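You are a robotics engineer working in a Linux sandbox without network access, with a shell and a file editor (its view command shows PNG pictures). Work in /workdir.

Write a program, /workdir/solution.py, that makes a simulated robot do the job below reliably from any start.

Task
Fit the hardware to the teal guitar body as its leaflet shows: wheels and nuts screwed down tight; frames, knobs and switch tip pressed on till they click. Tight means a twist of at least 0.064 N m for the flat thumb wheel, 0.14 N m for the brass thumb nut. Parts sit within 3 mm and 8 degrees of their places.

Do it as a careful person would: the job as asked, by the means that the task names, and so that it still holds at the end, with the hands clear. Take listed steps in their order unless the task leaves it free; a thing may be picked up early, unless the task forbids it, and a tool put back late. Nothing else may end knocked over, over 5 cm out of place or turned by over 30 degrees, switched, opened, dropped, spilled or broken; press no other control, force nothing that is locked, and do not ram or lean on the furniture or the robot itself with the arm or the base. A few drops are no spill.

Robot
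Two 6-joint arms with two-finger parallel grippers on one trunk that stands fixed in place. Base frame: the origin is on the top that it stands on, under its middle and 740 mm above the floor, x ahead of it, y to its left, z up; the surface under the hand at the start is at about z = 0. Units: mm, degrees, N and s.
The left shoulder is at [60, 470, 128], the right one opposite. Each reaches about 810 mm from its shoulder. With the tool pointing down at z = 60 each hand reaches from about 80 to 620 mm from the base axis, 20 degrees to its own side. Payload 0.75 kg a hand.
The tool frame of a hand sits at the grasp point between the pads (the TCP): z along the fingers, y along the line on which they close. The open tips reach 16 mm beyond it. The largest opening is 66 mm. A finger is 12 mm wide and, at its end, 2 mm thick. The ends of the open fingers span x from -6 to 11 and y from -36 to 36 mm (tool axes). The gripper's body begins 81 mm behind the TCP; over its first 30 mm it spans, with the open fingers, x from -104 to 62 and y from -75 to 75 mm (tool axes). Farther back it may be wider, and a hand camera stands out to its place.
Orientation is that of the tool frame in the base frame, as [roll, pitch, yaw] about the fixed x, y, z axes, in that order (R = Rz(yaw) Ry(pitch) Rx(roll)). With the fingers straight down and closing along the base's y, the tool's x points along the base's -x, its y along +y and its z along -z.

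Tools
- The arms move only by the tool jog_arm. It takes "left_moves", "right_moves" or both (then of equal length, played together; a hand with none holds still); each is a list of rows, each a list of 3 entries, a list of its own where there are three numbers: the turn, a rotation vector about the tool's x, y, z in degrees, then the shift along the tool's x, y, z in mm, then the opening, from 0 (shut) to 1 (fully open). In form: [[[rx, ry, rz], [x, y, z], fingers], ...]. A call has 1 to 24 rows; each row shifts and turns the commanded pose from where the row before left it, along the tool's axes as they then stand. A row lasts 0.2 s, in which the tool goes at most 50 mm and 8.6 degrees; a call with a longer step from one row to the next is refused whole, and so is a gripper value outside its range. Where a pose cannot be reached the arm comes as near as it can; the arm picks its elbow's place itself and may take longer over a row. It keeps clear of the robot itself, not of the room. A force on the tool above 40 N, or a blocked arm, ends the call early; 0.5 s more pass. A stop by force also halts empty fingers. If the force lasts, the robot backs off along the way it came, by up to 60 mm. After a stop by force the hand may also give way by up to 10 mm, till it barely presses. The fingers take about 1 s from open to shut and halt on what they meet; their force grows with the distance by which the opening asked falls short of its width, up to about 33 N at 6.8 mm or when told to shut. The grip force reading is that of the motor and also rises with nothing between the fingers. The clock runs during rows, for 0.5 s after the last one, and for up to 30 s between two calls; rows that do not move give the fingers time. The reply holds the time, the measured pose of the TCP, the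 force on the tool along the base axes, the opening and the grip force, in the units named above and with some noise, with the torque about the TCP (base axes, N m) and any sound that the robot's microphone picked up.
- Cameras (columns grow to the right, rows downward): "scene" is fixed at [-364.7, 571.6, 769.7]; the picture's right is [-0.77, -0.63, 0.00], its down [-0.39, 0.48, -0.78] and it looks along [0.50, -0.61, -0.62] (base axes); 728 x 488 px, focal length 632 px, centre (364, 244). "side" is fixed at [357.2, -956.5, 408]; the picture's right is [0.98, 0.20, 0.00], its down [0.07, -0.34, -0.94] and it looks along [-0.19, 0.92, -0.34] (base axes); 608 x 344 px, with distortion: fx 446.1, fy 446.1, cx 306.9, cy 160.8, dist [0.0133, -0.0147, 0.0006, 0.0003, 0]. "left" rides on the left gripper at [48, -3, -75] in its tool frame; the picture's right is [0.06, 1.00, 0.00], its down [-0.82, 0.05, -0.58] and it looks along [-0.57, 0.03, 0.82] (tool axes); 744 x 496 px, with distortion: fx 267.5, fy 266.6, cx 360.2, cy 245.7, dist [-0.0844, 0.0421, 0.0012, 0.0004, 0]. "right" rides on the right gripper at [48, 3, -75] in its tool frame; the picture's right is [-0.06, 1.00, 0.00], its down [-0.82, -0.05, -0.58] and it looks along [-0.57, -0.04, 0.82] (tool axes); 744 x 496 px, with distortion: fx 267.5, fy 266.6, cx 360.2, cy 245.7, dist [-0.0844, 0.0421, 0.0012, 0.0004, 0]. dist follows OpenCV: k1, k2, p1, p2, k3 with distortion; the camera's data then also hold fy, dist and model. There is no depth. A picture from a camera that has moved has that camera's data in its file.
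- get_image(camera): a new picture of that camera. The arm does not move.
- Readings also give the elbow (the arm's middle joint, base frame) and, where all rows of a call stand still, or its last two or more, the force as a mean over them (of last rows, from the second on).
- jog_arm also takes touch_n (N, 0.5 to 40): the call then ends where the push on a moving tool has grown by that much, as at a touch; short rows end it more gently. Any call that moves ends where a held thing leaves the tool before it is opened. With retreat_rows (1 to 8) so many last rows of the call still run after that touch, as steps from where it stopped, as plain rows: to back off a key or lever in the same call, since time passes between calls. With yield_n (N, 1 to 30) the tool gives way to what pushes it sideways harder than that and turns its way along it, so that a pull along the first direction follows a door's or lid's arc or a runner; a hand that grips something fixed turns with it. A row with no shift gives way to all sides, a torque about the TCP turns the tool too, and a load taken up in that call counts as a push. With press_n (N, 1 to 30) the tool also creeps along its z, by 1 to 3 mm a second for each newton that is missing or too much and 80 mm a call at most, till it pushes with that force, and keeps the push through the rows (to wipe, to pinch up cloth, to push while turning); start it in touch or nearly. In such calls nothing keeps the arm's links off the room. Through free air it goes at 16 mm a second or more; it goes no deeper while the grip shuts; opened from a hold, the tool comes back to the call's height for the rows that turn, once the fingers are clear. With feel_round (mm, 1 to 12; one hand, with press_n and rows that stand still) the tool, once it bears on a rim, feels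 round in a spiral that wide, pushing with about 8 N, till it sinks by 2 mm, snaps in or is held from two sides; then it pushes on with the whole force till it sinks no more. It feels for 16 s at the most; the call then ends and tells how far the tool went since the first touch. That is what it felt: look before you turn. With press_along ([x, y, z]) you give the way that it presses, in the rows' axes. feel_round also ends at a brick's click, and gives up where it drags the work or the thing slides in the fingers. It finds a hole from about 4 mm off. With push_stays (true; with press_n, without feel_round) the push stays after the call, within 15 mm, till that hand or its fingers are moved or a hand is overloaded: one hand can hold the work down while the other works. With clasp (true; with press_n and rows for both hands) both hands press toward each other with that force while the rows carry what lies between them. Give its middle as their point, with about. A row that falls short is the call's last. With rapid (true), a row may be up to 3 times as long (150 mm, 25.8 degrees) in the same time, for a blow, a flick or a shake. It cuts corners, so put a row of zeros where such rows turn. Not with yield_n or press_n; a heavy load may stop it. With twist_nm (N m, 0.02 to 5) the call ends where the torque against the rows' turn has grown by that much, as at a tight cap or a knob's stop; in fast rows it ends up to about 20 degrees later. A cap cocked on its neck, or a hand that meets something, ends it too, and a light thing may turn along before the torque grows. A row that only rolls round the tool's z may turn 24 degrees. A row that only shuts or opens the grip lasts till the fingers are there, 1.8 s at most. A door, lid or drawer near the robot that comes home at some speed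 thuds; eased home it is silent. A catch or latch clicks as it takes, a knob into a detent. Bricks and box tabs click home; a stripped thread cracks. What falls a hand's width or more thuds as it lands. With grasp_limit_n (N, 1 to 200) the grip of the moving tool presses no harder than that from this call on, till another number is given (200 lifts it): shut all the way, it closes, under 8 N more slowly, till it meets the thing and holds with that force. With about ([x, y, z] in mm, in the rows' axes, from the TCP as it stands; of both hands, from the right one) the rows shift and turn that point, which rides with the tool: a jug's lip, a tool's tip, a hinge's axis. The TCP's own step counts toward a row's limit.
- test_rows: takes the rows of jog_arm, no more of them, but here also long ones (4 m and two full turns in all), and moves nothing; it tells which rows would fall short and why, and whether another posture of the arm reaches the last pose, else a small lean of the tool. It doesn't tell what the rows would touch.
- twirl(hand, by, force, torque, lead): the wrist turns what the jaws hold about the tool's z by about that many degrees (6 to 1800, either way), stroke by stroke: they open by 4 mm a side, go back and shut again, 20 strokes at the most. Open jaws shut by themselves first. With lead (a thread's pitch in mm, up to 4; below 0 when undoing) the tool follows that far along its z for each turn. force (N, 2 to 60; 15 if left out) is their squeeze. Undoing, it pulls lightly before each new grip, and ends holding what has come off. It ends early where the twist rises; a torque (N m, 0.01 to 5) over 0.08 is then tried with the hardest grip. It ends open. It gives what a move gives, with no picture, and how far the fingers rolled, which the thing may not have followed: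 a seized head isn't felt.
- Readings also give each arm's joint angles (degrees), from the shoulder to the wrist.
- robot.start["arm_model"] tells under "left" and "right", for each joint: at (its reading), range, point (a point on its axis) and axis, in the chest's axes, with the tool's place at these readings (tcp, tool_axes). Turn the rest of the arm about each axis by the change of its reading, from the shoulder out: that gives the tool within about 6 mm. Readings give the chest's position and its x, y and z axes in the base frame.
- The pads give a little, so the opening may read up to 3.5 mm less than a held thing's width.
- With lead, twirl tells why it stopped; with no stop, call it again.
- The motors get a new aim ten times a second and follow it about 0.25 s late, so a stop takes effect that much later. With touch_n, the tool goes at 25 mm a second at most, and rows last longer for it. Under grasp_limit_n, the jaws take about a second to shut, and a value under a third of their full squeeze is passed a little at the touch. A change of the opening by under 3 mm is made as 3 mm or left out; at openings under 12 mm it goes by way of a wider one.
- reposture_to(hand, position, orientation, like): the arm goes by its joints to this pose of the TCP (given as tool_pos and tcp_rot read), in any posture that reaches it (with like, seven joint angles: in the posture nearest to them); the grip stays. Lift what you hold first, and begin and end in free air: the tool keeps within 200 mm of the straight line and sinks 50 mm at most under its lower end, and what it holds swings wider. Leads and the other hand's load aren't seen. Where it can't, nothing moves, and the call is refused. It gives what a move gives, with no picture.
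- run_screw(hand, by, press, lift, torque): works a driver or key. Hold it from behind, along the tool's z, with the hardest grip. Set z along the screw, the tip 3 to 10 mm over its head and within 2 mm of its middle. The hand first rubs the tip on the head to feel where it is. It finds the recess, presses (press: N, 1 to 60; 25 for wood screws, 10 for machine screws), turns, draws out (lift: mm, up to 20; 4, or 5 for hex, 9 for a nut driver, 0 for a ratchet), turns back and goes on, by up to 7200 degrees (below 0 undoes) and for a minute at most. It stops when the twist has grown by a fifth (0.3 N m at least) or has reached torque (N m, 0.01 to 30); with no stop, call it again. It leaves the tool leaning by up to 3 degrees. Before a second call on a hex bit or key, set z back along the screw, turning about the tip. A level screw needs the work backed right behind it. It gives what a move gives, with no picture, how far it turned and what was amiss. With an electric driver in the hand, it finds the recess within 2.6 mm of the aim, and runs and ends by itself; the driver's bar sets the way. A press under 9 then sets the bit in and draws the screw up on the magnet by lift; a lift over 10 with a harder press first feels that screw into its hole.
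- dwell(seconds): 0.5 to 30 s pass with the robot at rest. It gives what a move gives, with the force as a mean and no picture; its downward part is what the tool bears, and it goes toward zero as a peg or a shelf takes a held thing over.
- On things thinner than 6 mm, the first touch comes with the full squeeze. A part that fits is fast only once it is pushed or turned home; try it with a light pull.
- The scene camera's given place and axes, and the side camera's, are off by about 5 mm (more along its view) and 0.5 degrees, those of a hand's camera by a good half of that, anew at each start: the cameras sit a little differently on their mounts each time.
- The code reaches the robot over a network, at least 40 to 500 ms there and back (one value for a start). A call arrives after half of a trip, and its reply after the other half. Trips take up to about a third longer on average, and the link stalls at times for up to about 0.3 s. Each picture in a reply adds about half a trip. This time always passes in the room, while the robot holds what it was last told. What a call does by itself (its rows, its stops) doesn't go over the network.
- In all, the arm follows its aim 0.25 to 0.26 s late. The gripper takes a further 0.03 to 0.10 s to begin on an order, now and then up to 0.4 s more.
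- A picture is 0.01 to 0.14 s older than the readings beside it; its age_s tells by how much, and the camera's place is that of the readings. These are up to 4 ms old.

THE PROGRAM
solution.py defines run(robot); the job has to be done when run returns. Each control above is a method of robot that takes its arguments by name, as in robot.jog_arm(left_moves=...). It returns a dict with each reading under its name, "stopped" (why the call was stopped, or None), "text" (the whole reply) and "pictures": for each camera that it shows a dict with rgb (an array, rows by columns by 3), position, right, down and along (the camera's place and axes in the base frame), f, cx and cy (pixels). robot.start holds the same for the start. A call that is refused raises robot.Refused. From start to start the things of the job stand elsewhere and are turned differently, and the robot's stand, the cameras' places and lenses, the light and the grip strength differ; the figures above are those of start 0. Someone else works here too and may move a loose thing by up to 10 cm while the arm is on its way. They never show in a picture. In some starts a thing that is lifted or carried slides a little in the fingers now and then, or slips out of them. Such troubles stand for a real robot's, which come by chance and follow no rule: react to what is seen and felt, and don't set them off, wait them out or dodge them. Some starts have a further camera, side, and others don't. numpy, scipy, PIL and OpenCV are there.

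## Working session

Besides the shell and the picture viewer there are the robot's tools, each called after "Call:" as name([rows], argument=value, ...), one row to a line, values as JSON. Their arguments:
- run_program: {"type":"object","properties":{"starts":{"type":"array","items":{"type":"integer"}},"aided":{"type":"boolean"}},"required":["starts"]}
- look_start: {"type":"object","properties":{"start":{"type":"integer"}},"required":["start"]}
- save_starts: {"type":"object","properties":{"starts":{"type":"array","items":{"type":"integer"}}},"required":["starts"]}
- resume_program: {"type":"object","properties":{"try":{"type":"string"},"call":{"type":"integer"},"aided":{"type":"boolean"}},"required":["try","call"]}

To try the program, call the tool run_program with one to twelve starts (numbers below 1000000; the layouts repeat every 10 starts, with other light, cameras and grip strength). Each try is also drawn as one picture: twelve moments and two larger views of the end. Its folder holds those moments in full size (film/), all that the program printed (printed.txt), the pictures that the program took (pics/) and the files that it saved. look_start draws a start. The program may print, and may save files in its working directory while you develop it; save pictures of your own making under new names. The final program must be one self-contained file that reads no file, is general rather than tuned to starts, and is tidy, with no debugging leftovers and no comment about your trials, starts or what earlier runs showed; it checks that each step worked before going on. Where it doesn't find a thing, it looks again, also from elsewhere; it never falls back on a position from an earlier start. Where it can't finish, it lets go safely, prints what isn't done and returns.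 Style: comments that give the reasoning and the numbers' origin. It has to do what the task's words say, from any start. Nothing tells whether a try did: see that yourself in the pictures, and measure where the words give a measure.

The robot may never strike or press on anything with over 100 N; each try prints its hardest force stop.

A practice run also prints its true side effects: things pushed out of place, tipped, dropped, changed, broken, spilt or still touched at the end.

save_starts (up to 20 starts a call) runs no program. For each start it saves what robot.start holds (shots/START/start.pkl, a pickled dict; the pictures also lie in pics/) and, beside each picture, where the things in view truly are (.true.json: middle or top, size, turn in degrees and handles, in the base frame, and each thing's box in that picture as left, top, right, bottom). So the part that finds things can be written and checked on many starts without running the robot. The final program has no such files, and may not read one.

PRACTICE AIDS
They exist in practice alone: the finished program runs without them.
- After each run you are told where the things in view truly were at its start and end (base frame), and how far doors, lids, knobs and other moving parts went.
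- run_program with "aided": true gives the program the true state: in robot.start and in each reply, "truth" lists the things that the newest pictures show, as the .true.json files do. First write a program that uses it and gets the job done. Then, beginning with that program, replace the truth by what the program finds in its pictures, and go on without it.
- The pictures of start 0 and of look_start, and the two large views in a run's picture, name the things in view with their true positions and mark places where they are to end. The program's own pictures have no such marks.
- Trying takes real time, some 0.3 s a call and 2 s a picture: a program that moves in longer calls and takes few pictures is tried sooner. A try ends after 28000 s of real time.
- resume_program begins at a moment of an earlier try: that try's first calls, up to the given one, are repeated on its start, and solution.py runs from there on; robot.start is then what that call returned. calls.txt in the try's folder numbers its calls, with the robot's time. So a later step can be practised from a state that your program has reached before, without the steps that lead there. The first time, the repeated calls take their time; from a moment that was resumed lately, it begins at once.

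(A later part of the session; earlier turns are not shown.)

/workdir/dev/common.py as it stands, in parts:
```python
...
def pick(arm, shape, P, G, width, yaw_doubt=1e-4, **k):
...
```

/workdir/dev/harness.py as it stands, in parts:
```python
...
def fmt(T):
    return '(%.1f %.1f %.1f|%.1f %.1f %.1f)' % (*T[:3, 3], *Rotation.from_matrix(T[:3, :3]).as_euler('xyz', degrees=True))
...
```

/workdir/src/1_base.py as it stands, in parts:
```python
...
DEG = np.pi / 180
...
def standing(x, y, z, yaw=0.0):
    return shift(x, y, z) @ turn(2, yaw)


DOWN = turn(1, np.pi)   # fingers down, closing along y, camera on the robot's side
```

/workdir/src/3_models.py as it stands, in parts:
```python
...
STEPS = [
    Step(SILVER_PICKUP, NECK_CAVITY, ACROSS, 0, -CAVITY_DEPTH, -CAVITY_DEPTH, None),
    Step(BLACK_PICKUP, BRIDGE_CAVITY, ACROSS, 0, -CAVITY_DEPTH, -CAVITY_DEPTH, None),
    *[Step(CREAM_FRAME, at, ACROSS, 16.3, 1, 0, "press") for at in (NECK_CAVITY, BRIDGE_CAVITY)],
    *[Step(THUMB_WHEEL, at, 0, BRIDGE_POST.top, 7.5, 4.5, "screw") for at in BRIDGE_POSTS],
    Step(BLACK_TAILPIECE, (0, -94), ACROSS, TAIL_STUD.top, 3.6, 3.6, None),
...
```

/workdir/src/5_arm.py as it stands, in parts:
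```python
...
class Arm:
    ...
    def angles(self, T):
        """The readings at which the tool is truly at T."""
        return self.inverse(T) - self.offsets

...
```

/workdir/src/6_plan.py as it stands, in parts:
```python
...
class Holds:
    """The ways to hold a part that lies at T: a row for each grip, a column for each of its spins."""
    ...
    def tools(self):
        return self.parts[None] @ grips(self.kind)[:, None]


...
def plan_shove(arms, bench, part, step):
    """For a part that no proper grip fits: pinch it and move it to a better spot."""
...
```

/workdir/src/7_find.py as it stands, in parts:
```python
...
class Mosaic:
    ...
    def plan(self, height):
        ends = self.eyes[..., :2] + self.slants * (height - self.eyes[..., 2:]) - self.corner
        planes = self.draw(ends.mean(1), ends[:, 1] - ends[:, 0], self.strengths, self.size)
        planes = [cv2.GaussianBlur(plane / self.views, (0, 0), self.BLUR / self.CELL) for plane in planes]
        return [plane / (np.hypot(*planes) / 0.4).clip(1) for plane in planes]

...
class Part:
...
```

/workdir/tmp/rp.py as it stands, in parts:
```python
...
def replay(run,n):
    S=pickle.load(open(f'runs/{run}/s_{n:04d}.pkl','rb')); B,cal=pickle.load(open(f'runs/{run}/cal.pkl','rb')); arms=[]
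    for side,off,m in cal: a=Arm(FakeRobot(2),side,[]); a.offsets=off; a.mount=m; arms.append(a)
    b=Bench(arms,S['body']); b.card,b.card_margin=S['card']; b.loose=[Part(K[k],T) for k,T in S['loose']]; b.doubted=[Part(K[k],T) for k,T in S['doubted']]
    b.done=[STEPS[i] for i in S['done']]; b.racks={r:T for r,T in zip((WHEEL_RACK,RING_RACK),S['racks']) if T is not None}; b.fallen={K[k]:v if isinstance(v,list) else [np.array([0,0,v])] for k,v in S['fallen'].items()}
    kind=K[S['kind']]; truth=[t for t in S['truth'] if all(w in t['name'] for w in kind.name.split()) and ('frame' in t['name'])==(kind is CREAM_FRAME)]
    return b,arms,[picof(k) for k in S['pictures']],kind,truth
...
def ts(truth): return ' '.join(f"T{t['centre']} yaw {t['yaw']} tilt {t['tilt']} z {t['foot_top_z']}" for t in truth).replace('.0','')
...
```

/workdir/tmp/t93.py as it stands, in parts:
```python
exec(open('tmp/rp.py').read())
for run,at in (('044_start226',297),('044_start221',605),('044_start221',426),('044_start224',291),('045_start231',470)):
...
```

```bash
cd /workdir && grep -n 'test_rows' runs/048_start243/notes.txt | tail -12 | cut -c1-330; echo; tail -30 runs/048_start243/calls.txt | cut -c1-250; cat src/5_arm.py
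```

```text
415:[912]   < test_rows left hand would fall short: row 11, 12, 13 (row 11: the arm would meet the other arm; short by 46.0 mm and 2.0 degrees; no clear posture reaches the last pose from here; it does with the tool turned by [-8.0, 29.0, 0.0] degrees about the base axes)

1044 1388.0 s test_rows
1045 1390.3 s jog_arm
1046 1390.5 s get_image
1047 1390.6 s test_rows
1048 1392.2 s jog_arm
1049 1392.3 s get_image
1050 1392.5 s test_rows
1051 1394.7 s jog_arm
1052 1394.8 s get_image
1053 1395.0 s test_rows
1054 1397.2 s jog_arm
1055 1397.3 s get_image
1056 1402.6 s jog_arm
1057 1404.2 s jog_arm
1058 1404.3 s test_rows
1059 1406.5 s jog_arm
1060 1406.6 s get_image
1061 1406.8 s test_rows
1062 1409.0 s jog_arm
1063 1409.2 s get_image
1064 1409.4 s test_rows
1065 1411.0 s jog_arm
1066 1411.1 s get_image
1067 1411.2 s test_rows
1068 1413.5 s jog_arm
1069 1413.5 s get_image
1070 1413.7 s test_rows
1071 1415.9 s jog_arm
1072 1416.0 s get_image
1073 1423.5 s jog_arm


# ---------------------------------------------------------------- arms

# Link lengths and joint ranges are those of robot.start["arm_model"].  The first joint's range
# is narrower: test_rows reports the robot's own body in the way beyond 76 degrees.
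UPPER_ARM, ELBOW_OFFSET, FOREARM, HAND = 300.0, 59.55, 300.0, 199.7
JOINT_AXES = (2, 1, 1, 0, 1, 0)
JOINT_RANGES = np.array([(-76, -104, 14, -175, 5, -175), (76, 70, 178, 175, 126, 175)]) * DEG
LINKS = [np.eye(4), np.eye(4), shift(ELBOW_OFFSET, 0, UPPER_ARM) @ turn(1, -np.pi / 2),
         shift(FOREARM), np.eye(4), np.eye(4)]
FLANGE = shift(HAND) @ turn(1, np.pi / 2)
# Friction lets each joint trail its aim by about this much (measured by turning back).
FRICTION = np.array([0.25, 0.5, 0.45, 0.15, 0.2, 0.2]) * DEG
# Motor torque for each radian that a joint trails its aim, in N mm (from the force readings).
STIFFNESS = np.array([43, 265, 227, 10.4, 37, 10.4]) * 1000
FULL_OPENING = 66.0
PAD = np.array([3.0, 0.0, 12.2])   # the middle of the fingertips' gripping faces, in tool axes
SAG = 2.0                          # a hand that is shaken loose settles this far below its aim


class Trouble(Exception):
    """A step did not work; the message says what was seen or felt."""

    weight = 1   # how many attempts it uses up


class Stuck(Trouble):
    """All that the program knows has been tried, so that going on is of little use."""

    weight = 5


class NoWay(Trouble):
    """The hand cannot get to where it is wanted, but it has touched nothing."""


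def between(A, B, count):
    """Poses on the straight way from A to B, without A."""
    spin = to_vector(inv(A) @ B)[3:]
    return [pose((A @ from_vector(np.r_[0, 0, 0, s * spin]))[:3, :3],
                 A[:3, 3] + s * (B[:3, 3] - A[:3, 3])) for s in np.arange(1, count + 1) / count]


class Arm:
    """One arm with its camera.

    The motors' readings are off from the true angles by offsets, which the Survey finds.
    Poses that go in and out of this class are true ones.  q holds the angles as read, and
    aim the angles of the commanded pose, which no reading tells and which is kept track of.
    """

    def __init__(self, robot, side, sounds):
        self.robot, self.side = robot, side
        self.sounds = sounds   # what the microphone has picked up, whichever arm moved
        start = robot.start
        self.shoulder = np.add(start["arm_model"][side]["point"][1], start["chest position"])
        self.offsets = np.zeros(6)
        self.opening = FULL_OPENING
        self.take_readings(robot.dwell(seconds=0.5))
        self.aim = self.q
        self.mount = self.told_mount = inv(self.tool) @ Picture(self.snap()).told

    def frames(self, q):
        """The frames of the six joints, then the tool's."""
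        frames = [shift(*self.shoulder)]
        for link, axis, angle in zip(LINKS, JOINT_AXES, q):
            frames.append(frames[-1] @ link @ turn(axis, angle))
        return frames[1:] + [frames[-1] @ FLANGE]

    def forward(self, q):
        return self.frames(q)[-1]

    def inverse(self, T):
        """Joint angles with the elbow up, for a pose or an array of poses.

        Beyond its reach the arm is stretched toward the pose, with the elbow out of its range.
        """
        x, y, z, tool = (T[..., :3, i] for i in range(4))
        wrist = tool - HAND * z - self.shoulder
        upper, bend = np.hypot(UPPER_ARM, ELBOW_OFFSET), np.arctan2(ELBOW_OFFSET, UPPER_ARM)
        d = np.clip(norm(wrist, axis=-1), 10, upper + FOREARM - 1e-6)
        at_shoulder = np.arccos((upper ** 2 + d ** 2 - FOREARM ** 2) / (2 * upper * d))
        at_elbow = np.arccos((upper ** 2 + FOREARM ** 2 - d ** 2) / (2 * upper * FOREARM))
        q1 = np.arctan2(wrist[..., 1], wrist[..., 0])
        q2 = np.arctan2(norm(wrist[..., :2], axis=-1), wrist[..., 2]) - at_shoulder - bend
        q3 = np.pi - at_elbow + bend
        dip = q2 + q3 - np.pi / 2
        ahead = np.stack([np.cos(q1) * np.cos(dip), np.sin(q1) * np.cos(dip), -np.sin(dip)], -1)
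        aside = np.stack([-np.sin(q1), np.cos(q1), 0 * q1], -1)
        under = np.cross(aside, ahead)
        return np.stack([q1, q2, q3, np.arctan2((aside * z).sum(-1), (under * z).sum(-1)),
                         np.arccos((ahead * z).sum(-1).clip(-1, 1)),
                         np.arctan2((ahead * y).sum(-1), -(ahead * x).sum(-1))], -1)

    def angles(self, T):
        """The readings at which the tool is truly at T."""
        return self.inverse(T) - self.offsets

    def reaches(self, T, margin=1 * DEG):
        q = self.angles(T)
        return np.all((q > JOINT_RANGES[0] + margin) & (q < JOINT_RANGES[1] - margin), axis=-1)

    @property
    def tool(self):
        return self.forward(self.q + self.offsets)

    def take_readings(self, reply):
        read = {key[len(self.side) + 1:]: value for key, value in reply.items()
                if key.startswith(self.side + "_")}
        rotation = Rotation.from_euler("xyz", read["tcp_rot"], degrees=True).as_matrix()
        self.q = self.inverse(pose(rotation, read["tool_pos"]))
        self.width = read["width"]
        self.force = np.array(read.get("mean force", read["force"]))
        self.twist = -np.dot(read["moment"], rotation[:, 2])
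        self.stopped = reply["stopped"]
        self.sounds += [str(reply["heard"])] if reply.get("heard") else []

    def rows(self, aims):
        """Rows that take the commanded pose from the first of these angles through the others."""
        poses = [self.forward(aim) for aim in aims]
        steps = [to_vector(inv(A) @ B) for A, B in zip(poses, poses[1:])]
        return [[list(s[3:] / DEG), list(s[:3]), self.opening / FULL_OPENING] for s in steps]

    def send(self, rows, aim, **options):
        """One call, which ends at aim unless it is stopped; a stop that was not asked for raises."""
        try:
            reply = self.robot.jog_arm(**{self.side + "_moves": rows}, **options)
        except self.robot.Refused as refusal:
            raise Trouble(f"a move was refused ({refusal})") from None
        self.take_readings(reply)
        self.aim = self.q if self.stopped else aim
        if self.stopped and (set(options) <= {"about"} or "left the tool" in self.stopped):
            raise Trouble(self.stopped.split(";")[0])
        if "out of reach" in reply["text"]:
            self.reset()
            raise NoWay("the arm cannot get there")

    def reset(self):
        """Command the pose that the arm has, when it is no longer known what is commanded."""
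        T = self.forward(self.q)
        orientation = Rotation.from_matrix(T[:3, :3]).as_euler("xyz", degrees=True)
        before = self.tool   #D
        try:
            self.take_readings(self.robot.reposture_to(
                hand=self.side, position=list(T[:3, 3]), orientation=list(orientation),
                like=list(np.insert(self.q / DEG, 2, 0))))
        except self.robot.Refused:
            self.send(self.rows([self.aim] * 9), self.aim, yield_n=1)
        note('reset', self.miss(before), self.force)   #D
        self.aim = self.q

    def split(self, a, b, pace):
        """Even steps from the angles a to b, of at most pace mm and 7.5 degrees at the tool."""
        rows = np.array([row[:2] for row in self.rows(np.linspace(a, b, 2 + int(np.abs(b - a).max() * 6)))])
        count = len(rows) * (norm(rows, axis=2) / (7.5, pace)).max()
        return list(np.linspace(a, b, int(count) + 2)[1:])

    def play(self, aims, rest=1, pace=42.0):
        steps = [self.aim]
        for aim in aims:
            steps += self.split(steps[-1], aim, pace)
        steps += steps[-1:] * rest
        for first in range(0, len(steps) - 1, 24):
            piece = steps[first:first + 25]
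            self.send(self.rows(piece), piece[-1])

    def follow(self, poses, touching=False, pace=42.0):
        """Go through the poses, with all joints turning evenly from one to the next.

        A joint that turns back stands still till its aim has crossed the friction, so the
        aim is put ahead of it; only by a part for small turns, or the arm hunts to and fro.
        """
        aims, q, lead = [], self.q, self.aim - self.q
        for goal in map(self.angles, poses):
            lead = np.clip(lead + 2 * (goal - q), -FRICTION, FRICTION)
            aims.append(goal + lead)
            q = goal
        self.play(aims, pace=pace)
        if not touching:
            # In free air no joint trails by more than its friction, which corrects the record.
            resting = np.clip(self.aim - self.q, -FRICTION, FRICTION)
            self.aim = self.q + np.where(np.abs(lead) < FRICTION, resting, lead)

    def line(self, T, pace=20.0, start=None):
        start = self.tool if start is None else start
        return between(start, T, int(norm(T[:3, 3] - start[:3, 3]) / pace) + 1)

    def move(self, T, pace=20.0, touching=False):
        self.follow(self.line(T, pace), touching)

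    def miss(self, T):
        """Where the fingertips are, from where they would be at T (base axes)."""
        return apply(self.tool, PAD) - apply(T, PAD)

    def ease(self, T, heights=(14, 7, 0), tolerance=(1.3, 1.3, 1.3), run_up=16):
        """Come down to T in steps.

        A joint at rest breaks loose with a jump of 0.2 to 0.4 degrees, so nudging to and fro
        is no use.  Steps in one direction keep the joints sliding, each makes up for the
        last one's miss, and a poor landing is tried again from above.
        """
        def check(height):
            if self.miss(T)[2] > height + 3 and self.force[2] > 8:
                raise Trouble("the hand met something on its way down")

        for height in heights:
            self.move(shift(z=height) @ T)
            check(height)
        for slack in (1, 1.25, 1.5):
            if norm(self.miss(T) / tolerance) < slack:
                break
            self.follow([shift(z=run_up * h) @ T for h in (0.5, 1, 1, 0.67, 0.33, 0)])
            check(0)

    def levers(self, T):
        """How the fingertips move for a turn of each joint (one row for each)."""
        frames = np.array(self.frames(self.inverse(T)))
        return np.cross(frames[range(6), :3, JOINT_AXES], apply(T, PAD) - frames[:6, :3, 3])

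    def push(self, T, force):
        """Bear straight down with this force on what holds the fingertips at about T.

        The joints are unequally soft, so a pose commanded straight below would also push
        sideways, hard enough to slide the guitar.  Here each joint gets just its own share.
        """
        lead = -force * self.levers(T)[:, 2] / STIFFNESS
        self.play([self.angles(shift(z=SAG) @ T) + lead + np.clip(lead, -FRICTION, FRICTION)], rest=3, pace=6)

    def relax(self):
        """Aim at where the arm is, so that it neither pushes nor springs when the fingers open."""
        self.play([self.angles(shift(z=SAG) @ self.tool)], pace=10)

    def tug(self):
        """Pull up too lightly to shift the guitar; whether the hand comes free."""
        start = self.tool
        for force in (4, 7):
            self.push(start, -force)
            note('pull', force, self.miss(start), self.force)   #D
            # Under a pull of over 10 N the fingers slide a little on a part that holds.
            if self.miss(start)[2] > (1.5 if self.force[2] > -10 else 3):
                return True
            if self.force[2] < -6:
                break
        self.relax()
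        return False

    def lower(self, T, depth):
        """Sink along the vertical through T, to depth below it or till the hand bears on something.

        Returns how far below T it got.
        """
        levers = self.levers(T)
        stiffness = inv(levers.T @ (levers / STIFFNESS[:, None]))
        step = np.clip(9 / norm(stiffness[:, 2]), 2.5, 7)   # makes about 9 N if it is blocked
        sunk = -self.miss(T)[2]
        while sunk < depth:
            before = sunk
            # Friction can swallow a step or a push, so they grow till the reading shows that the
            # hand bears.  Only then is it a push, which in free air would swing the hand aside.
            for steps in (1, 1.7, 2.4):
                self.move(shift(z=-before - steps * step) @ T, touching=True)
                if -self.miss(T)[2] > before + step / 2 or self.force[2] > 5:
                    break
            for force in (7, 10, 13):
                if -self.miss(T)[2] > before + step / 2 or (force > 7 and self.force[2] > 6.5):
                    break
                self.push(self.tool, force)
            sunk = -self.miss(T)[2]
            note('    lower %.1f' % step, self.miss(T), self.force)   #D
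            if sunk < before + 1.2 or norm(self.miss(T)[:2]) > 4:   # it rests, or it slides off something
                break
            if sunk > 2:
                T = shift(*self.miss(T)[:2]) @ T
        return sunk

    def feel(self):
        """Rub a held part round on the rim that it rests on, so that it finds the hole."""
        self.send(self.rows([self.aim] * 11), self.aim, press_n=5, feel_round=3,
                  press_along=list(-self.tool[2, :3]))
        if not self.stopped:    # a search that runs out leaves the command a centimetre off
            self.reset()

    def roll(self, angle, x, **options):
        """Turn about the line along the fingers that lies at this tool x; False if stopped."""
        count = int(abs(angle) * max(1 / (24 * DEG), abs(x) / 1.8)) + 1   # a quick roll may shift 2 mm a row
        rows = [[[0, 0, step / DEG], [0, 0, 0], self.opening / FULL_OPENING]
                for step in [angle / count] * count + [0]]
        aim = self.inverse(self.forward(self.aim) @ shift(x) @ turn(2, angle) @ shift(-x))
        self.send(rows, aim, about=[x, 0, 0], **options)
        return not self.stopped

    def set_fingers(self, opening):
        self.opening = float(np.clip(opening, 0, FULL_OPENING))
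        self.play([], rest=2 + int(abs(self.opening - self.width) / 12))

    def allows(self, T):
        """Whether the arm can come down to T, and a little farther, without meeting the robot itself."""
        over = shift(z=30) @ T
        way = [self.aim, *np.linspace(self.angles(shift(z=20) @ self.tool), self.angles(over), 12),
               self.angles(shift(z=-5) @ T)]
        try:
            text = self.robot.test_rows(**{self.side + "_moves": self.rows(way)})["text"]
        except self.robot.Refused:
            return False
        # The first rows only tell how close to the robot the hand is now.
        short = re.findall(r"\d+", text.split("(")[0])
        return "robot's" not in text or max(map(int, short), default=len(way)) < 4

    def snap(self):
        return self.robot.get_image(camera=self.side)["pictures"][self.side]

    def look(self):
        picture = Picture(self.snap())
        picture.arm, picture.q = self, self.inverse(picture.told @ inv(self.told_mount))
        self.locate(picture)
        picture.mask_fingers(self.mount, self.width)
        return picture

    def locate(self, picture):
        picture.tool = self.forward(picture.q + self.offsets)
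        picture.camera = picture.tool @ self.mount


class Survey:
    """The body's pose and both arms' joint offsets, from all pictures of the body so far."""

    # Doubts before any picture: the body lies level on its mat; the readings are some degrees off.
    BODY_DOUBT = [100, 100, 1.0, 0.05 * DEG, 0.05 * DEG, 1]
    OFFSET_DOUBT = [1.5 * DEG] * 6
    # What constant offsets leave unexplained in a picture's pose.
    SCATTER = np.diag(np.square([0.3] * 3 + [0.1 * DEG] * 3))

    def __init__(self, arms, body):
        self.arms, self.body, self.sights = arms, body, []

    def add(self, arm, picture, found):
        """Take in a fit of the body, made with the body as its pivot."""
        weight = inv(inv(found.information + 1e-6 * np.eye(6)) + self.SCATTER)
        self.sights.append((arm, picture.q, arm.mount @ inv(picture.camera) @ found.pose, weight))
        for _ in range(2):
            self.improve()

    def improve(self):
        level = standing(*self.body[:2, 3], BODY_HEIGHT, heading(self.body))
        normal = np.diag(1 / np.r_[self.BODY_DOUBT, self.OFFSET_DOUBT * len(self.arms)] ** 2)
        gradient = normal @ np.concatenate([to_vector(inv(level) @ self.body)]
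                                           + [arm.offsets for arm in self.arms])
        to_body = inv(self.body)
        for arm, q, seen, weight in self.sights:
            frames = to_body @ np.array(arm.frames(q + arm.offsets))
            axes, first = frames[range(6), :3, JOINT_AXES], 6 + 6 * self.arms.index(arm)
            J = np.zeros((6, len(normal)))
            J[:, :6] = -np.eye(6)
            J[:, first:first + 6] = np.c_[np.cross(frames[:6, :3, 3], axes), axes].T
            normal += J.T @ weight @ J
            gradient += J.T @ weight @ to_vector(frames[6] @ seen)
        step = -np.linalg.solve(normal, gradient).reshape(-1, 6)
        self.body = self.body @ from_vector(step[0])
        for arm, change in zip(self.arms, step[1:]):
            arm.offsets = arm.offsets + change
```

```bash
cd /workdir && cat > tmp/t92.py <<'EOF'
exec(open('tmp/rp.py').read())
run='048_start243'
b,arms,P,kind,truth=replay(run,1038)
print(ts(truth))
part=Part(kind,standing(7,-112.3,0,0)); b.loose=[p for p in b.loose if p.kind is not kind]+[part]
t=time.time()
way=plan(arms,b,part,STEPS[14]); print('plan',way.cost, way.purpose, way.arm.side, fmt(way.pick@DOWN),time.time()-t)
way=plan_shove(arms,b,part,STEPS[14])
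print(way and (way.purpose, way.arm.side, way.cost, fmt(way.pick@DOWN), way.opening, way.span, fmt(way.goal)), time.time()-t)
terrain=b.terrain(without=part)
for a in arms:
    h=Holds(a,terrain,kind,part.pose); c=h.cost.ravel(); T=h.tools.reshape(-1,4,4)
    print(a.side,np.isfinite(c).sum())
    for i in np.argsort(c)[:12]:
        if np.isfinite(c[i]): print('  ',round(float(c[i]),1),fmt(T[i]@DOWN),np.round(a.angles(T[i][None])[0]/DEG))
EOF
python3 tmp/t92.py
```

```text
T[232, -143, 52] yaw -101 tilt 0 z [44, 60] T[10, -108, 8] yaw -159 tilt 0 z [0, 16]
plan inf fit right (7.0 -115.3 -4.7|-180.0 0.0 -90.0) 0.02448129653930664
None 0.5411686897277832
right 0
left 0
```

```bash
cd /workdir; grep -l '76' dev/*.py tmp/*.py | head -20; ls dev; python3 - <<'EOF'
import pickle,glob
f=sorted(glob.glob('shots/*/start.pkl'))[0]
s=pickle.load(open(f,'rb'))
import pprint; pprint.pprint(s['arm_model']['right'],width=200,compact=True)
EOF
```

```text
dev/eng.py
tmp/ba0.py
tmp/d6.py
tmp/t25.py
tmp/t73.py
tmp/t94.py
all.py
cam.py
common.py
drop.py
e1.py
e2.py
eng.py
fall.py
harness.py
kin.py
resume.py
tumble.py
x1.py
x2.py
x3.py
x4.py
x5.py
x6.py
x7.py
x8.py
x9.py
{'at': [28.54, -10.1, 0.0, 82.41, 0.03, 108.64, 28.45],
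 'axis': [[0.0, 0.0, 1.0], [-0.4778, 0.8785, 0.0], [0.0, 0.0, 0.0], [-0.4778, 0.8785, 0.0], [0.8369, 0.4552, 0.304], [-0.478, 0.8784, 0.0004], [-0.0147, -0.0075, -0.9999]],
 'point': [[60.0, -470.0, -48.0], [60.0, -470.0, 0.0], [60.0, -470.0, 0.0], [65.3, -467.1, 305.8], [232.6, -376.1, 366.6], [316.3, -330.6, 397.0], [314.8, -331.4, 292.3]],
 'range': [[-175.0, 175.0], [-104.0, 70.0], [0.0, 0.0], [2.0, 178.0], [-175.0, 175.0], [-105.0, 126.0], [-175.0, 175.0]],
 'slides': [False, False, False, False, False, False, False],
 'tcp': [313.5, -332.1, 197.3],
 'tool_axes': [[-0.9999, -0.0009, 0.0139], [-0.001, 1.0, -0.0075], [-0.0139, -0.0075, -0.9999]]}
```

```bash
cd /workdir && cat src/8_job.py
```

```text
# ---------------------------------------------------------------- the job

# Body points, camera yaws and distances for the survey; each arm looks at its own half.
SURVEY_VIEWS = {
    "right": [((0, -40), 45, 260), ((0, -70), 100, 200), ((-70, -60), 0, 190), ((30, -60), 60, 165),
              ((-80, -90), 130, 165)],
    "left": [((0, 110), -45, 260), ((0, 90), -100, 200), ((-60, 110), 0, 190), ((50, 120), -60, 165),
             ((-60, 100), -130, 165)]}
ASTRAY = 5.0          # a hand that is this far to the side of its aim has slid off the post
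STROKE = 160 * DEG    # the last joint turns this far each way, 20 degrees short of its stops
# The twist reading holds 0.09 to 0.14 N m of friction; beyond that, these leave more than is asked.
TIGHT = {THUMB_WHEEL: 0.25, THUMB_NUT: 0.31}

# These look the same upside down.  One that has had a fall and then will not go on is taken to be so.
TWO_FACED = (THUMB_WHEEL, THUMB_NUT, BLACK_KNOB, GOLD_KNOB)


def level(T):
    return standing(*T[:2, 3], BODY_HEIGHT, heading(T))


def over_seat(step, height):
    """The pose, in the body's axes, of a step's part with its underside at this height."""
    return standing(*step.at, height, step.yaw)


class Job:
    def __init__(self, robot):
        self.robot, self.bench = robot, None
        self.sounds = []
        self.arms = [Arm(robot, side, self.sounds) for side in ("right", "left")]
        self.arm = self.arms[0]   # the one at work
        self.body = None          # the body's pose in its last picture
        # The kind of part that it holds, that part's pose in the tool's axes and its width between the jaws.
        self.held = self.grip = self.span = None
        self.taken_at = None      # where that part was when the jaws shut on it
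        self.offers = 0           # how often the part has been brought to its place in this grip
        self.placed = False       # whether the present step's part is on its post or in its cavity
        self.thread = None        # the angle that a part which has caught its thread has yet to turn
        self.lost = None          # the point at which a part went missing, till it is looked for

    # -------- getting about and looking

    def go(self, arm, T):
        """Travel with one arm, after the other has made way."""
        terrain = self.bench.terrain()
        if arm is not self.arm:
            travel(self.arm, terrain, parking(self.arm))
        self.arm = arm
        load = apply(self.grip, corner_points(self.held.shape)) if self.held else np.zeros((0, 3))
        travel(arm, terrain, T, load)

    def view(self, arm, point, distance, yaw=0.0, pitch=0.0):
        """A list with a picture of the point, which is empty if the arm cannot get to see it."""
        if not self.held:
            arm.opening = FULL_OPENING
        try:
            if arm is not self.arm:
                self.go(self.arm, parking(self.arm))
            self.go(arm, viewpoint(arm, self.bench.terrain(), np.array(point, float), distance, yaw, pitch))
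        except NoWay:
            return []
        return [arm.look()]

    def survey(self):
        """Find the cameras' mounts, the body, the joints' offsets and the leaflet."""
        for arm in self.arms:
            self.arm, arm.offsets = arm, np.zeros(6)
            first = find_mount(arm.snap(), arm.told_mount, arm.width)
            arm.follow([parking(arm)])
            second = find_mount(arm.snap(), arm.told_mount, arm.width)
            arm.mount, support = max(first, second, key=lambda found: found[1])
            note(arm.side, 'mount', round(first[1], 2), round(second[1], 2), fv(inv(first[0]) @ second[0]))   #D
            if support < 0.4:
                raise Trouble(f"the {arm.side} hand's camera does not show its fingers")
        scene = Picture(self.robot.get_image(camera="scene")["pictures"]["scene"])
        survey = Survey(self.arms, search_body(scene))
        self.bench = Bench(self.arms, survey.body)
        card_views = []
        for arm in self.arms:
            sights = 0
            for at, yaw, distance in SURVEY_VIEWS[arm.side] * 2:
                for picture in self.view(arm, apply(survey.body, (*at, 0)), distance, yaw * DEG):
                    found = spot_body_roughly(picture, survey.body if sights else search_body(picture))
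                    if found.support > 0.7:
                        survey.add(arm, picture, found)
                        self.bench.body, sights = level(survey.body), sights + 1
                    else: note('survey', arm.side, fv(inv(survey.body) @ found.pose), round(found.support, 2))   #D
                if sights == len(SURVEY_VIEWS[arm.side]):
                    break
            if sights < 2:
                raise Trouble(f"the {arm.side} hand's camera does not find the guitar")
            side, behind = np.sign(arm.shoulder[1]), survey.body[0, 3] + 240
            card_views += self.view(arm, (behind, 90 * side, 90), 330, -20 * DEG * side, -35 * DEG)
        for picture in card_views:
            picture.arm.locate(picture)
        self.bench.find_card(card_views)
        note('body', fmt(self.bench.body), 'card', fmt(self.bench.card), [arm.offsets / DEG for arm in self.arms])   #D

    def find_body(self):
        """Look for the body anew, from high over where it was."""
        for yaw in np.array([45, 100, 0]) * DEG * -np.sign(self.arm.shoulder[1]):
            for picture in self.view(self.arm, self.bench.body[:3, 3], 280, yaw):
                start = search_body(picture)
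                found = spot_body_roughly(picture, start, self.bench.fitted(start))
                note('find body', fmt(found.pose), round(found.support, 2))   #D
                if found.support > 0.6:
                    self.bench.body = level(found.pose)
                    return

    def scan(self, yaw=0.0, distance=240):
        """Pictures of the bench on both sides of the guitar, and between it and the trunk."""
        pictures = []
        for arm in sorted(self.arms, key=lambda arm: arm is not self.arm):
            side = np.sign(arm.shoulder[1])
            row = [(x, 305 * side - 25) for x in range(610, 0, -65)]
            for at in row + [(70, 170 * side), (140, 130 * side), (110, 50 * side)]:
                pictures += self.view(arm, (*at, 0), distance, -yaw * side, 15 * DEG)
        return pictures

    def look_around(self, point, radius=50):
        """Pictures from all round a point, with the nearer arm."""
        arm = min(self.arms, key=lambda arm: norm(arm.shoulder - point))
        ring = np.array([(1, 0), (0, 1), (-1, 0), (0, -1), (0, 0)]) * radius + point[:2]
        z = BODY_HEIGHT / 2 * self.bench.over_mat(point, 0)
        return [picture for i, at in enumerate(ring)
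                for picture in self.view(arm, (*at, z), 215, (i % 3 - 1) * 30 * DEG, 10 * DEG)]

    def seek(self, kind):
        """Find the missing parts of a kind: first where one was lost, then all over."""
        bench, pictures = self.bench, []
        if self.lost is not None:
            bench.fallen.setdefault(kind, []).append(self.lost)
            self.lost = None
        for point, radius in product(bench.fallen.get(kind, [])[-1:], (50, 120)):
            if bench.missing(kind):
                pictures += self.look_around(point, radius)
                keep_search(bench, kind, pictures, False)   #D
                bench.find_fallen(kind, pictures, point)
                note('seek', kind.name, [fmt(part.pose) for part in bench.spare(kind)], truth_of(kind))   #D
        if bench.missing(kind):
            pictures = self.look_around(bench.body[:3, 3], 90) + self.scan()
            keep_search(bench, kind, pictures, False)   #D
            bench.find_parts(pictures)
            note('seek', kind.name, [fmt(part.pose) for part in bench.spare(kind)], truth_of(kind))   #D
        if bench.missing(kind):
            pictures = self.scan(50 * DEG, 200)
            keep_search(bench, kind, pictures, True)   #D
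            bench.find_parts(pictures, last_resort=True)
            note('seek', kind.name, [fmt(part.pose) for part in bench.spare(kind)], truth_of(kind))   #D
        if not bench.spare(kind):
            raise Stuck("it is nowhere to be seen")

    # -------- taking up and putting down

    def forget(self, part):
        """Have a part looked for anew, where it last was."""
        self.bench.loose.remove(part)
        self.lost = middle(part.kind, part.pose)

    def plan(self, step):
        """The spare part that is easiest to bring to a step's place, and its next transfer."""
        # One that has fallen on the guitar comes first, as it may be in the way of its twin.
        parts = self.bench.spare(step.kind)
        parts = [part for part in parts if on_guitar(part.kind, part.pose)] or parts
        options = [(plan(self.arms, self.bench, part, step), part) for part in parts]
        way, part = min(options, key=lambda option: option[0].cost)
        if not np.isfinite(way.cost):
            way = plan_shove(self.arms, self.bench, part, step)
        if way is None:
            self.bench.doubted.append(part)
            self.forget(part)
            raise Stuck("it lies where no hand can take it")
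        note('plan', part.kind.name, way.arm.side, round(way.cost, 1), fmt(part.pose), 'tool', fmt(way.pick @ DOWN), way.purpose, way.purpose != 'fit' and fmt(way.goal) or '')   #D
        return part, way

    def fetch(self, step):
        """Get a part into a hand that can fit it, with new grips on the way if need be."""
        for _ in range(10):
            if self.lost is not None or not self.bench.spare(step.kind):
                self.seek(step.kind)
            part, way = self.plan(step)
            if not self.grasp(part, way):
                continue
            if way.purpose in SHOVES:
                self.shove(way)
                continue
            self.arm.move(shift(z=30) @ self.arm.tool, 8)
            self.check_grip()
            if way.purpose == "fit":
                return
            self.put_down(way.goal)
        raise Trouble("it could not be got into a hand")

    def grasp(self, part, way):
        """Shut the fingers on a part; False if a close look calls for a new plan."""
        arm, kind, bench = way.arm, part.kind, self.bench
        part.pose, hold = way.start, inv(way.start) @ way.pick
        arm.opening = way.opening
        self.go(arm, shift(z=PICK_RISE) @ way.pick)
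        floors = bench.floors(part)
        # The scan's pictures place a part to 10 mm, this hand's first one to 1 mm.
        for reach in (14, 3):
            picture = arm.look()
            found = spot(picture, kind, part.pose, reach, floors)
            note('spot', fv(inv(part.pose) @ found.pose), 'z %.1f' % underside(kind, found.pose), round(found.support / kind.clarity, 2), found.count, truth_of(kind, found.pose))   #D
            crop(picture, [(kind.shape, found.pose)], middle(kind, found.pose), 'spot', P=found.pose)   #D
            # A long part that has been moved lengthwise still half matches, and so does one in deep
            # shadow; the latter is found at the same spot again.  A circle matches a third at most.
            circle = kind.spins == ROUND and flat(found.pose)
            if found.support < (0.52 if circle or bench.doubts(kind, part.pose) else 0.75) * kind.clarity:
                bench.doubted.append(part)
                bench.missed.append(way.pick)
                self.forget(part)
                return False
            change = inv(part.pose) @ found.pose
            if kind.spins == ROUND:   # no picture shows its turn about its own axis
                change = change @ turn(2, -heading(change))
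            turned, part.pose = norm(to_vector(change)[3:]), part.pose @ change
            tool = part.pose @ hold
            if turned > 12 * DEG or not (self.has_room(arm, tool) and arm.allows(tool)):
                # The arm's errors can put it 3 mm into the bench, where no plan would take it.
                part.pose = raised(part.pose, max(min(floors) - underside(kind, part.pose), 0))
                return False
            if reach > 3:
                arm.move(shift(z=22) @ tool)
        # From here on the fingers may move it, so after any trouble it has to be looked for.
        self.forget(part)
        bench.missed.append(tool)
        arm.ease(tool)
        note('at grip', arm.miss(part.pose @ hold))   #D
        self.shut(kind, part.pose, way.span, way.opening if way.purpose in SHOVES else way.span + 3)
        note('shut', arm.width, arm.miss(part.pose @ hold))   #D
        bench.missed.pop()
        self.lost, self.offers = None, 0
        return True

    def shut(self, kind, T, span, widest):
        self.arm.set_fingers(0)
        self.held, self.grip, self.span = kind, squared(kind, inv(self.arm.tool) @ T), span
        self.taken_at = self.arm.tool @ self.grip
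        self.check_grip()
        if self.arm.width > widest:
            self.let_go()
            raise Trouble("the fingers have caught something else")

    def holding(self):
        """The pads give by up to 3.5 mm; jaws that are closer than that hold nothing."""
        return self.arm.width > max(self.span - 5, self.span / 2)

    def check_grip(self):
        if not self.holding():
            raise Trouble("it is not between the fingers")

    def shove(self, way):
        """Draw a pinched part across the bench, just clear of it, or lift it to a free spot."""
        arm, start = self.arm, self.arm.tool
        end = way.goal @ inv(way.start) @ start
        up, over = shift(z=4) @ start, shift(z=4) @ end
        try:
            if way.purpose == "hoist":
                arm.move(shift(z=30) @ start, 8)
                self.go(arm, shift(z=25) @ end)
                arm.lower(end, 12)
            else:
                arm.follow([up] + arm.line(over, 8, up) + [end], touching=True)
            note('shoved', arm.miss(end), arm.force, arm.width)   #D
        finally:   # a pinch is no grip to go on with
            self.lost = apply(arm.tool, PAD)
            self.let_go()

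    def see_held(self, pictures):
        """Add a picture to those of the held part, and fit its pose between the fingers in all."""
        self.check_grip()
        pictures.append(self.arm.look())
        found = spot_in_hand(pictures, self.held, self.grip)
        note('in hand', fv(shift(*-PAD) @ found.pose @ inv(self.grip) @ shift(*PAD)), round(found.support, 2), found.count, 'w', self.arm.width)   #D
        if norm(middle(self.held, found.pose) - middle(self.held, self.grip)) > 2:   # it has slid
            self.grip = found.pose
        return found

    def has_room(self, arm, tool):
        """Whether a planned pose still does after a close look has changed it."""
        terrain = self.bench.terrain()
        return arm.reaches(tool) and terrain.room(terrain.wide, tool[None], HAND_POINTS)[0] > 0

    def suiting(self, goals, rise):
        """Of these poses for the held part and all their spins, the one that suits its grip best."""
< truncated lines 291-343 >
...se)], found.pose[:3, 3], 'nobody') if 0 else keep(picture, 'nobody', B=body)   #D
            self.find_body()
            raise Trouble("the guitar is not where it was")
        self.body, self.bench.body = found.pose, level(found.pose)
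        if step.kind is not CREAM_FRAME or self.placed:
            return self.body @ seat
        # A frame has to go over its pickup, which has a millimetre of play in its cavity.
        pickup = self.body @ seat @ shift(z=-CAVITY_DEPTH)
        found = fit([picture], PICKUP, pickup, (0.7, 0.7, 0.1, 0.003, 0.003, 0.02), hiding, (3, 2, 1.5))
        note('  pickup', fv(inv(pickup) @ found.pose), round(found.support, 2))   #D
        return found.pose @ shift(z=CAVITY_DEPTH)

    def align(self, step):
        """Bring the held part over its place; returns its pose when seated.

        Part and place are measured in one picture, so the arm's own errors drop out.
        """
        arm, above = self.arm, step.entry - step.seat
        self.offers += 1
        goal = self.suiting([self.bench.seat(step)], above + HOVERS[0])
        if self.offers > 3 and step.kind in TWO_FACED and step.kind in self.bench.fallen:
            self.grip = self.grip @ shift(z=step.kind.height) @ turn(0, np.pi)
        if goal is None or self.offers > 3:
            self.put_down()
            raise Trouble("the grip does not suit the place")
        self.body, seat = self.bench.body, inv(self.bench.body) @ goal
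        self.go(arm, shift(z=above + HOVERS[0]) @ goal @ inv(self.grip))
        pictures = []
        for height in HOVERS:
            found = self.see_held(pictures)
            picture, hiding = pictures[-1], [(step.kind.shape, pictures[-1].tool @ found.pose)]
            goal = self.see_place(picture, step, seat, hiding, 12 if height == HOVERS[0] else 0)
            if height in (HOVERS[0], HOVERS[-1]): crop(picture, hiding + [(BODY, self.body)] + self.bench.fitted(self.body), middle(step.kind, hiding[0][1]), 'align', P=hiding[0][1], B=self.body, G=self.grip)   #D
            # A part on a thread has to turn about the hand's own axis.
            askew = step.finish == "screw" and lean(DOWN @ found.pose) > 5 * DEG
            tool = goal @ inv(found.pose)
            if found.support < 0.6 * step.kind.clarity or askew or not self.has_room(arm, tool):
                self.put_down()
                raise Trouble("it has turned in the fingers")
            if height > HOVERS[-1]:
                arm.move(shift(z=above + HOVERS[len(pictures)]) @ tool)
        self.grip = found.pose
        return goal

    def insert(self, step, goal):
        """Lower the held part onto its post or into its cavity, till it rests."""
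        arm, depth = self.arm, step.entry - step.rest
        entry = shift(z=step.entry - step.seat) @ goal @ inv(self.grip)
        deepest = depth + (3 if step.finish == "press" else 5)
        self.sounds.clear()
        arm.ease(shift(z=3) @ entry, heights=(0,), tolerance=(0.9, 0.9, 2.5))
        note('hover', arm.miss(entry))   #D
        sunk = arm.lower(entry, deepest)
        # A part's height between the fingers is known to 3 mm, which is all that a nut sinks.
        needed = depth - 3.5
        if step.kind is PICKGUARD:
            needed = depth - 2      # on one pin alone it gets half way
        elif step.finish == "press" or step.kind is SWITCH_RING:
            needed = 0.4 * depth    # well on its way; the fingertips may meet the body before the ring does
        if sunk < min(needed, 3.5) or (sunk < 1.5 and self.offers > 1):
            needed += min(sunk, 0)
            arm.feel()
            note('felt', arm.miss(entry), arm.force)   #D
            if norm(arm.miss(entry)[:2]) < ASTRAY:
                sunk = arm.lower(shift(*arm.miss(entry)[:2]) @ entry, deepest)
        note('lowered', arm.miss(entry), 'of %.1f' % depth, truth_of(step.kind, goal))   #D
        self.check_grip()
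        beside = norm(arm.miss(entry)[:2]) > ASTRAY or (sunk > deepest and step.finish != "press")
        if sunk < needed or beside:
            raise Trouble("it did not go onto its place")
        self.placed = True

    def regrip(self, step):
        """Take hold of a part on its post from straight above; on a thread, turned back for a stroke."""
        arm, kind = self.arm, step.kind
        height = step.rest if self.thread is None else step.seat + max(self.thread, 0) / (2 * np.pi)
        seat = over_seat(step, height)
        hold = shift(z=kind.grip) @ DOWN @ shift(*-PAD)
        # Any wider, the fingers would sweep the frame beside a wheel.
        opening = kind.width + (8 if kind is THUMB_WHEEL else 13)
        if self.held:
            arm.relax()
            arm.set_fingers(opening)
            self.held = None
            arm.roll(-STROKE - arm.q[5], self.grip[0, 3])
        else:
            self.body, hold = self.bench.body, turn(2, ACROSS) @ hold
            tools, roll = spun(kind, self.body @ seat) @ hold, -STROKE * (step.finish == "screw")
            costs = {arm: strain(arm, tools, 25) + np.abs(arm.angles(tools)[:, 5] - roll)
                     for arm in self.arms}
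            arm = min(costs, key=lambda arm: costs[arm].min())
            arm.opening = opening
            self.go(arm, shift(z=25) @ tools[costs[arm].argmin()])
        place = self.see_place(arm.look(), step, seat, [(kind.shape, self.body @ seat)], 6)
        spin = heading(inv(place) @ arm.tool @ inv(hold))
        place = place @ turn(2, spin if kind.spins == ROUND else spin - wrap(spin, np.pi))
        # From the pads' edge, 3 mm off their middle, the fingers walk off the part under load.
        off = apply(inv(place @ hold) @ arm.tool, PAD) - PAD
        note('regrip', off, truth_of(kind, place))   #D
        if np.any(np.abs(off) > (2, 2.5, 2)):
            arm.follow([shift(z=z) @ place @ hold for z in (12, 24, 24, 20) if z > -off[2] - 5])
            arm.ease(place @ hold)
            note('  again', apply(inv(place @ hold) @ arm.tool, PAD) - PAD)   #D
        self.shut(kind, place, kind.width, kind.width + 3)

    def clicked(self):
        """A catch snaps as it takes and pops as it lets go."""
        sounds = re.findall("snap|click|pop", " ".join(self.sounds))
        return bool(sounds) and sounds[-1] != "pop"

    def press(self, step):
        """Push harder and harder till the part clicks; if it does not, once more in a new grip.

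        The tip needs little force.  If it does not click it is beside its lever, and would fall.
        """
        for last_try in (step.kind is SWITCH_TIP, True):
            if not self.held:
                self.regrip(step)
            arm, start = self.arm, self.arm.tool
            # From about 28 N on, a part only slides in the fingers.
            for force in range(12, 29, 4):
                if self.clicked() or arm.force[2] > 28:
                    break
                arm.push(shift(z=arm.miss(start)[2]) @ start, force)
                note('push', force, arm.miss(start), arm.force, arm.width, self.sounds)   #D
                if not self.clicked() and norm(arm.miss(start)[:2]) > ASTRAY:
                    self.placed = False
                    raise Trouble("it has slid off its place")
            if last_try and not self.clicked():
                self.placed = False
                break
            self.let_go()
            if self.clicked():
                return
        raise Trouble("it did not click")

    def stroke(self, step, angle, **options):
        """Turn the part by up to this angle, with a new grip if need be; False if the twist stops it."""
        # Fingers that slip walk off the part; those that hold stay within 4 mm.
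        if (not self.held or STROKE - self.arm.q[5] < min(angle, 70 * DEG)
                or norm((self.arm.tool @ self.grip - self.taken_at)[:2, 3]) > 4.5):
            self.regrip(step)
        arm, before = self.arm, self.arm.q[5]
        free = arm.roll(min(angle, STROKE - before), self.grip[0, 3], **options)
        self.thread -= arm.q[5] - before
        self.check_grip()
        return free

    def catch_thread(self, step):
        """Give the part its first turn before letting go of it, and try it with a light pull."""
        if not self.held:
            self.regrip(step)
        arm, before = self.arm, self.arm.q[5]
        arm.roll(STROKE - before, self.grip[0, 3], twist_nm=0.1)
        if arm.tug():
            self.placed = False
            raise Trouble("it has not caught its thread")
        self.thread = (step.rest - step.seat) * 2 * np.pi - (arm.q[5] - before)

    def screw(self, step):
        """Turn a part down its thread, which has a pitch of 1 mm, and tighten it."""
        if self.thread is None:
            self.catch_thread(step)
        # Fast strokes overshoot, so they end 30 degrees before the seat; the twist stop is a guard.
        for _ in range(12):
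            if self.thread < 35 * DEG:
                break
            free = self.stroke(step, self.thread - 30 * DEG, twist_nm=0.1)
            note('stroke left %.0f tw %.2f w %.1f' % (self.thread / DEG, self.arm.twist, self.arm.width), self.arm.force, truth_of(step.kind, self.arm.tool))   #D
            if not free and self.thread < np.pi:
                break
        twists, doubted = [0, 0], False
        for _ in range(150):
            self.stroke(step, 3 * DEG)
            twists.append(self.arm.twist)
            # A single reading is noisy by 0.05 N m.
            if max(twists[-1] - 0.05, np.mean(twists[-3:])) > TIGHT[step.kind]:
                note('tight %.0f' % (self.thread / DEG), np.array(twists[-12:]), self.arm.width, 'x %.1f' % self.grip[0, 3], truth_of(step.kind, self.arm.tool))   #D
                self.let_go()
                # Long before the seat, the twist may come from a finger that has caught on something.
                if self.thread < 200 * DEG or doubted:
                    return
                twists, doubted = [0, 0], True
        note('not tight', np.array(twists))   #D
        self.placed = not self.arm.tug()
        raise Trouble("it does not get tight")

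    def examine(self, step):
        """Whether a step's part lies at its place, as seen from up to four sides.

        If not, it is put among the loose parts where it is seen, or else counted as lost.
        """
        kind, seat, seen = step.kind, over_seat(step, step.seat), []
        for yaw in (None, 70, -70, 0):
            self.body = self.bench.body
            point = middle(kind, self.body @ seat)
            for picture in [self.arm.look()] if yaw is None else self.view(self.arm, point, 150, yaw * DEG):
                place = self.see_place(picture, step, seat, [(kind.shape, self.body @ seat)], 6)
                found = spot_seated(picture, step, place, self.bench.fitted(self.body))
                off = inv(place) @ found.pose
                note('inspect', fv(off), round(found.support / kind.clarity, 2), found.count, truth_of(kind, place))   #D
                crop(picture, [(kind.shape, found.pose)], middle(kind, found.pose), 'done', P=found.pose, B=self.body)   #D
                if found.support > 0.7 * kind.clarity:
                    # A single picture gives the height to 2.5 mm and the tilt to 3 degrees.
                    rims = corner_points(kind.shape)
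                    rises = apply(off, rims)[:, 2] - rims[:, 2] - (step.rest - step.seat)
                    if (norm(off[:2, 3]) < 3 and off[2, 3] > -4 and rises.mean() < 2.5 and rises.max() < 5
                            and lean(off) < 6 * DEG):
                        self.lost = None
                        return True
                    seen.append(found)
        if seen:
            self.bench.loose.append(Part(kind, max(seen, key=lambda found: found.support).pose))
        self.lost = None if seen else point + (0, 0, kind.height)
        return False

    def mount(self, step):
        """Carry out a step, or go on with it from where trouble cut it short."""
        note('=====', STEPS.index(step), step.kind.name, self.held and 'held' or '', self.placed and 'placed' or '')   #D
        if not self.placed and self.lost is not None:
            # A part that left the hand right over its place may have fallen into it.
            self.placed = norm(self.lost[:2] - self.bench.seat(step)[:2, 3]) < 25 and self.examine(step)
        if not self.placed:
            self.thread = None
            if not self.held:
                self.fetch(step)
            self.insert(step, self.align(step))
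        if step.finish == "press":
            self.press(step)
        elif step.finish == "screw":
            self.screw(step)
        else:
            if self.held:
                self.let_go()
            self.placed = self.examine(step)
            if not self.placed:
                raise Trouble("it does not sit in its place")
        self.bench.done.append(step)
        self.placed, self.thread, self.lost = False, None, None

    def back_off(self):
        """After trouble, get the hand clear: with its part, if it has one that is not yet in place."""
        arm = self.arm
        arm.relax()
        if self.held and not self.holding():
            self.placed, self.lost = False, apply(arm.tool, PAD)
        if self.held and (self.placed or not self.holding()):
            self.let_go()
        elif arm.reaches(shift(z=30) @ arm.tool):
            arm.move(shift(z=30) @ arm.tool, 8)

    def persist(self, action, attempts):
        """Do something, again and again if it meets with trouble."""
        used = 0
        while True:
            try:
                if used:
                    self.back_off()
                return action()
            except Trouble as trouble:
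                note('TROUBLE', trouble)   #D
                used += trouble.weight
                if used >= attempts:
                    raise

    def withdraw(self):
        """End with empty hands, clear of the work."""
        if self.held:
            self.back_off()
        if self.held:
            self.put_down()
        if self.bench:
            self.go(self.arm, parking(self.arm))

    def run(self):
        steps = list(STEPS)
        try:
            self.persist(self.survey, 3)
            self.persist(lambda: self.bench.find_parts(self.scan()), 3)
            note('missing', [kind.name for kind in KINDS if self.bench.missing(kind)])   #D
            while steps:
                self.persist(lambda: self.mount(steps[0]), 18)
                steps.pop(0)
        except Exception as trouble:   # whatever it is, the hand has to let go and get clear
            print(f"Stopped at the {steps[0].kind.name}: {trouble}.")
            print("Not fitted:", ", ".join(step.kind.name for step in steps))
        try:
            self.persist(self.withdraw, 3)
        except Exception as trouble:
            print(f"The hand is not clear: {trouble}.")


def run(robot):
    Job(robot).run()
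```

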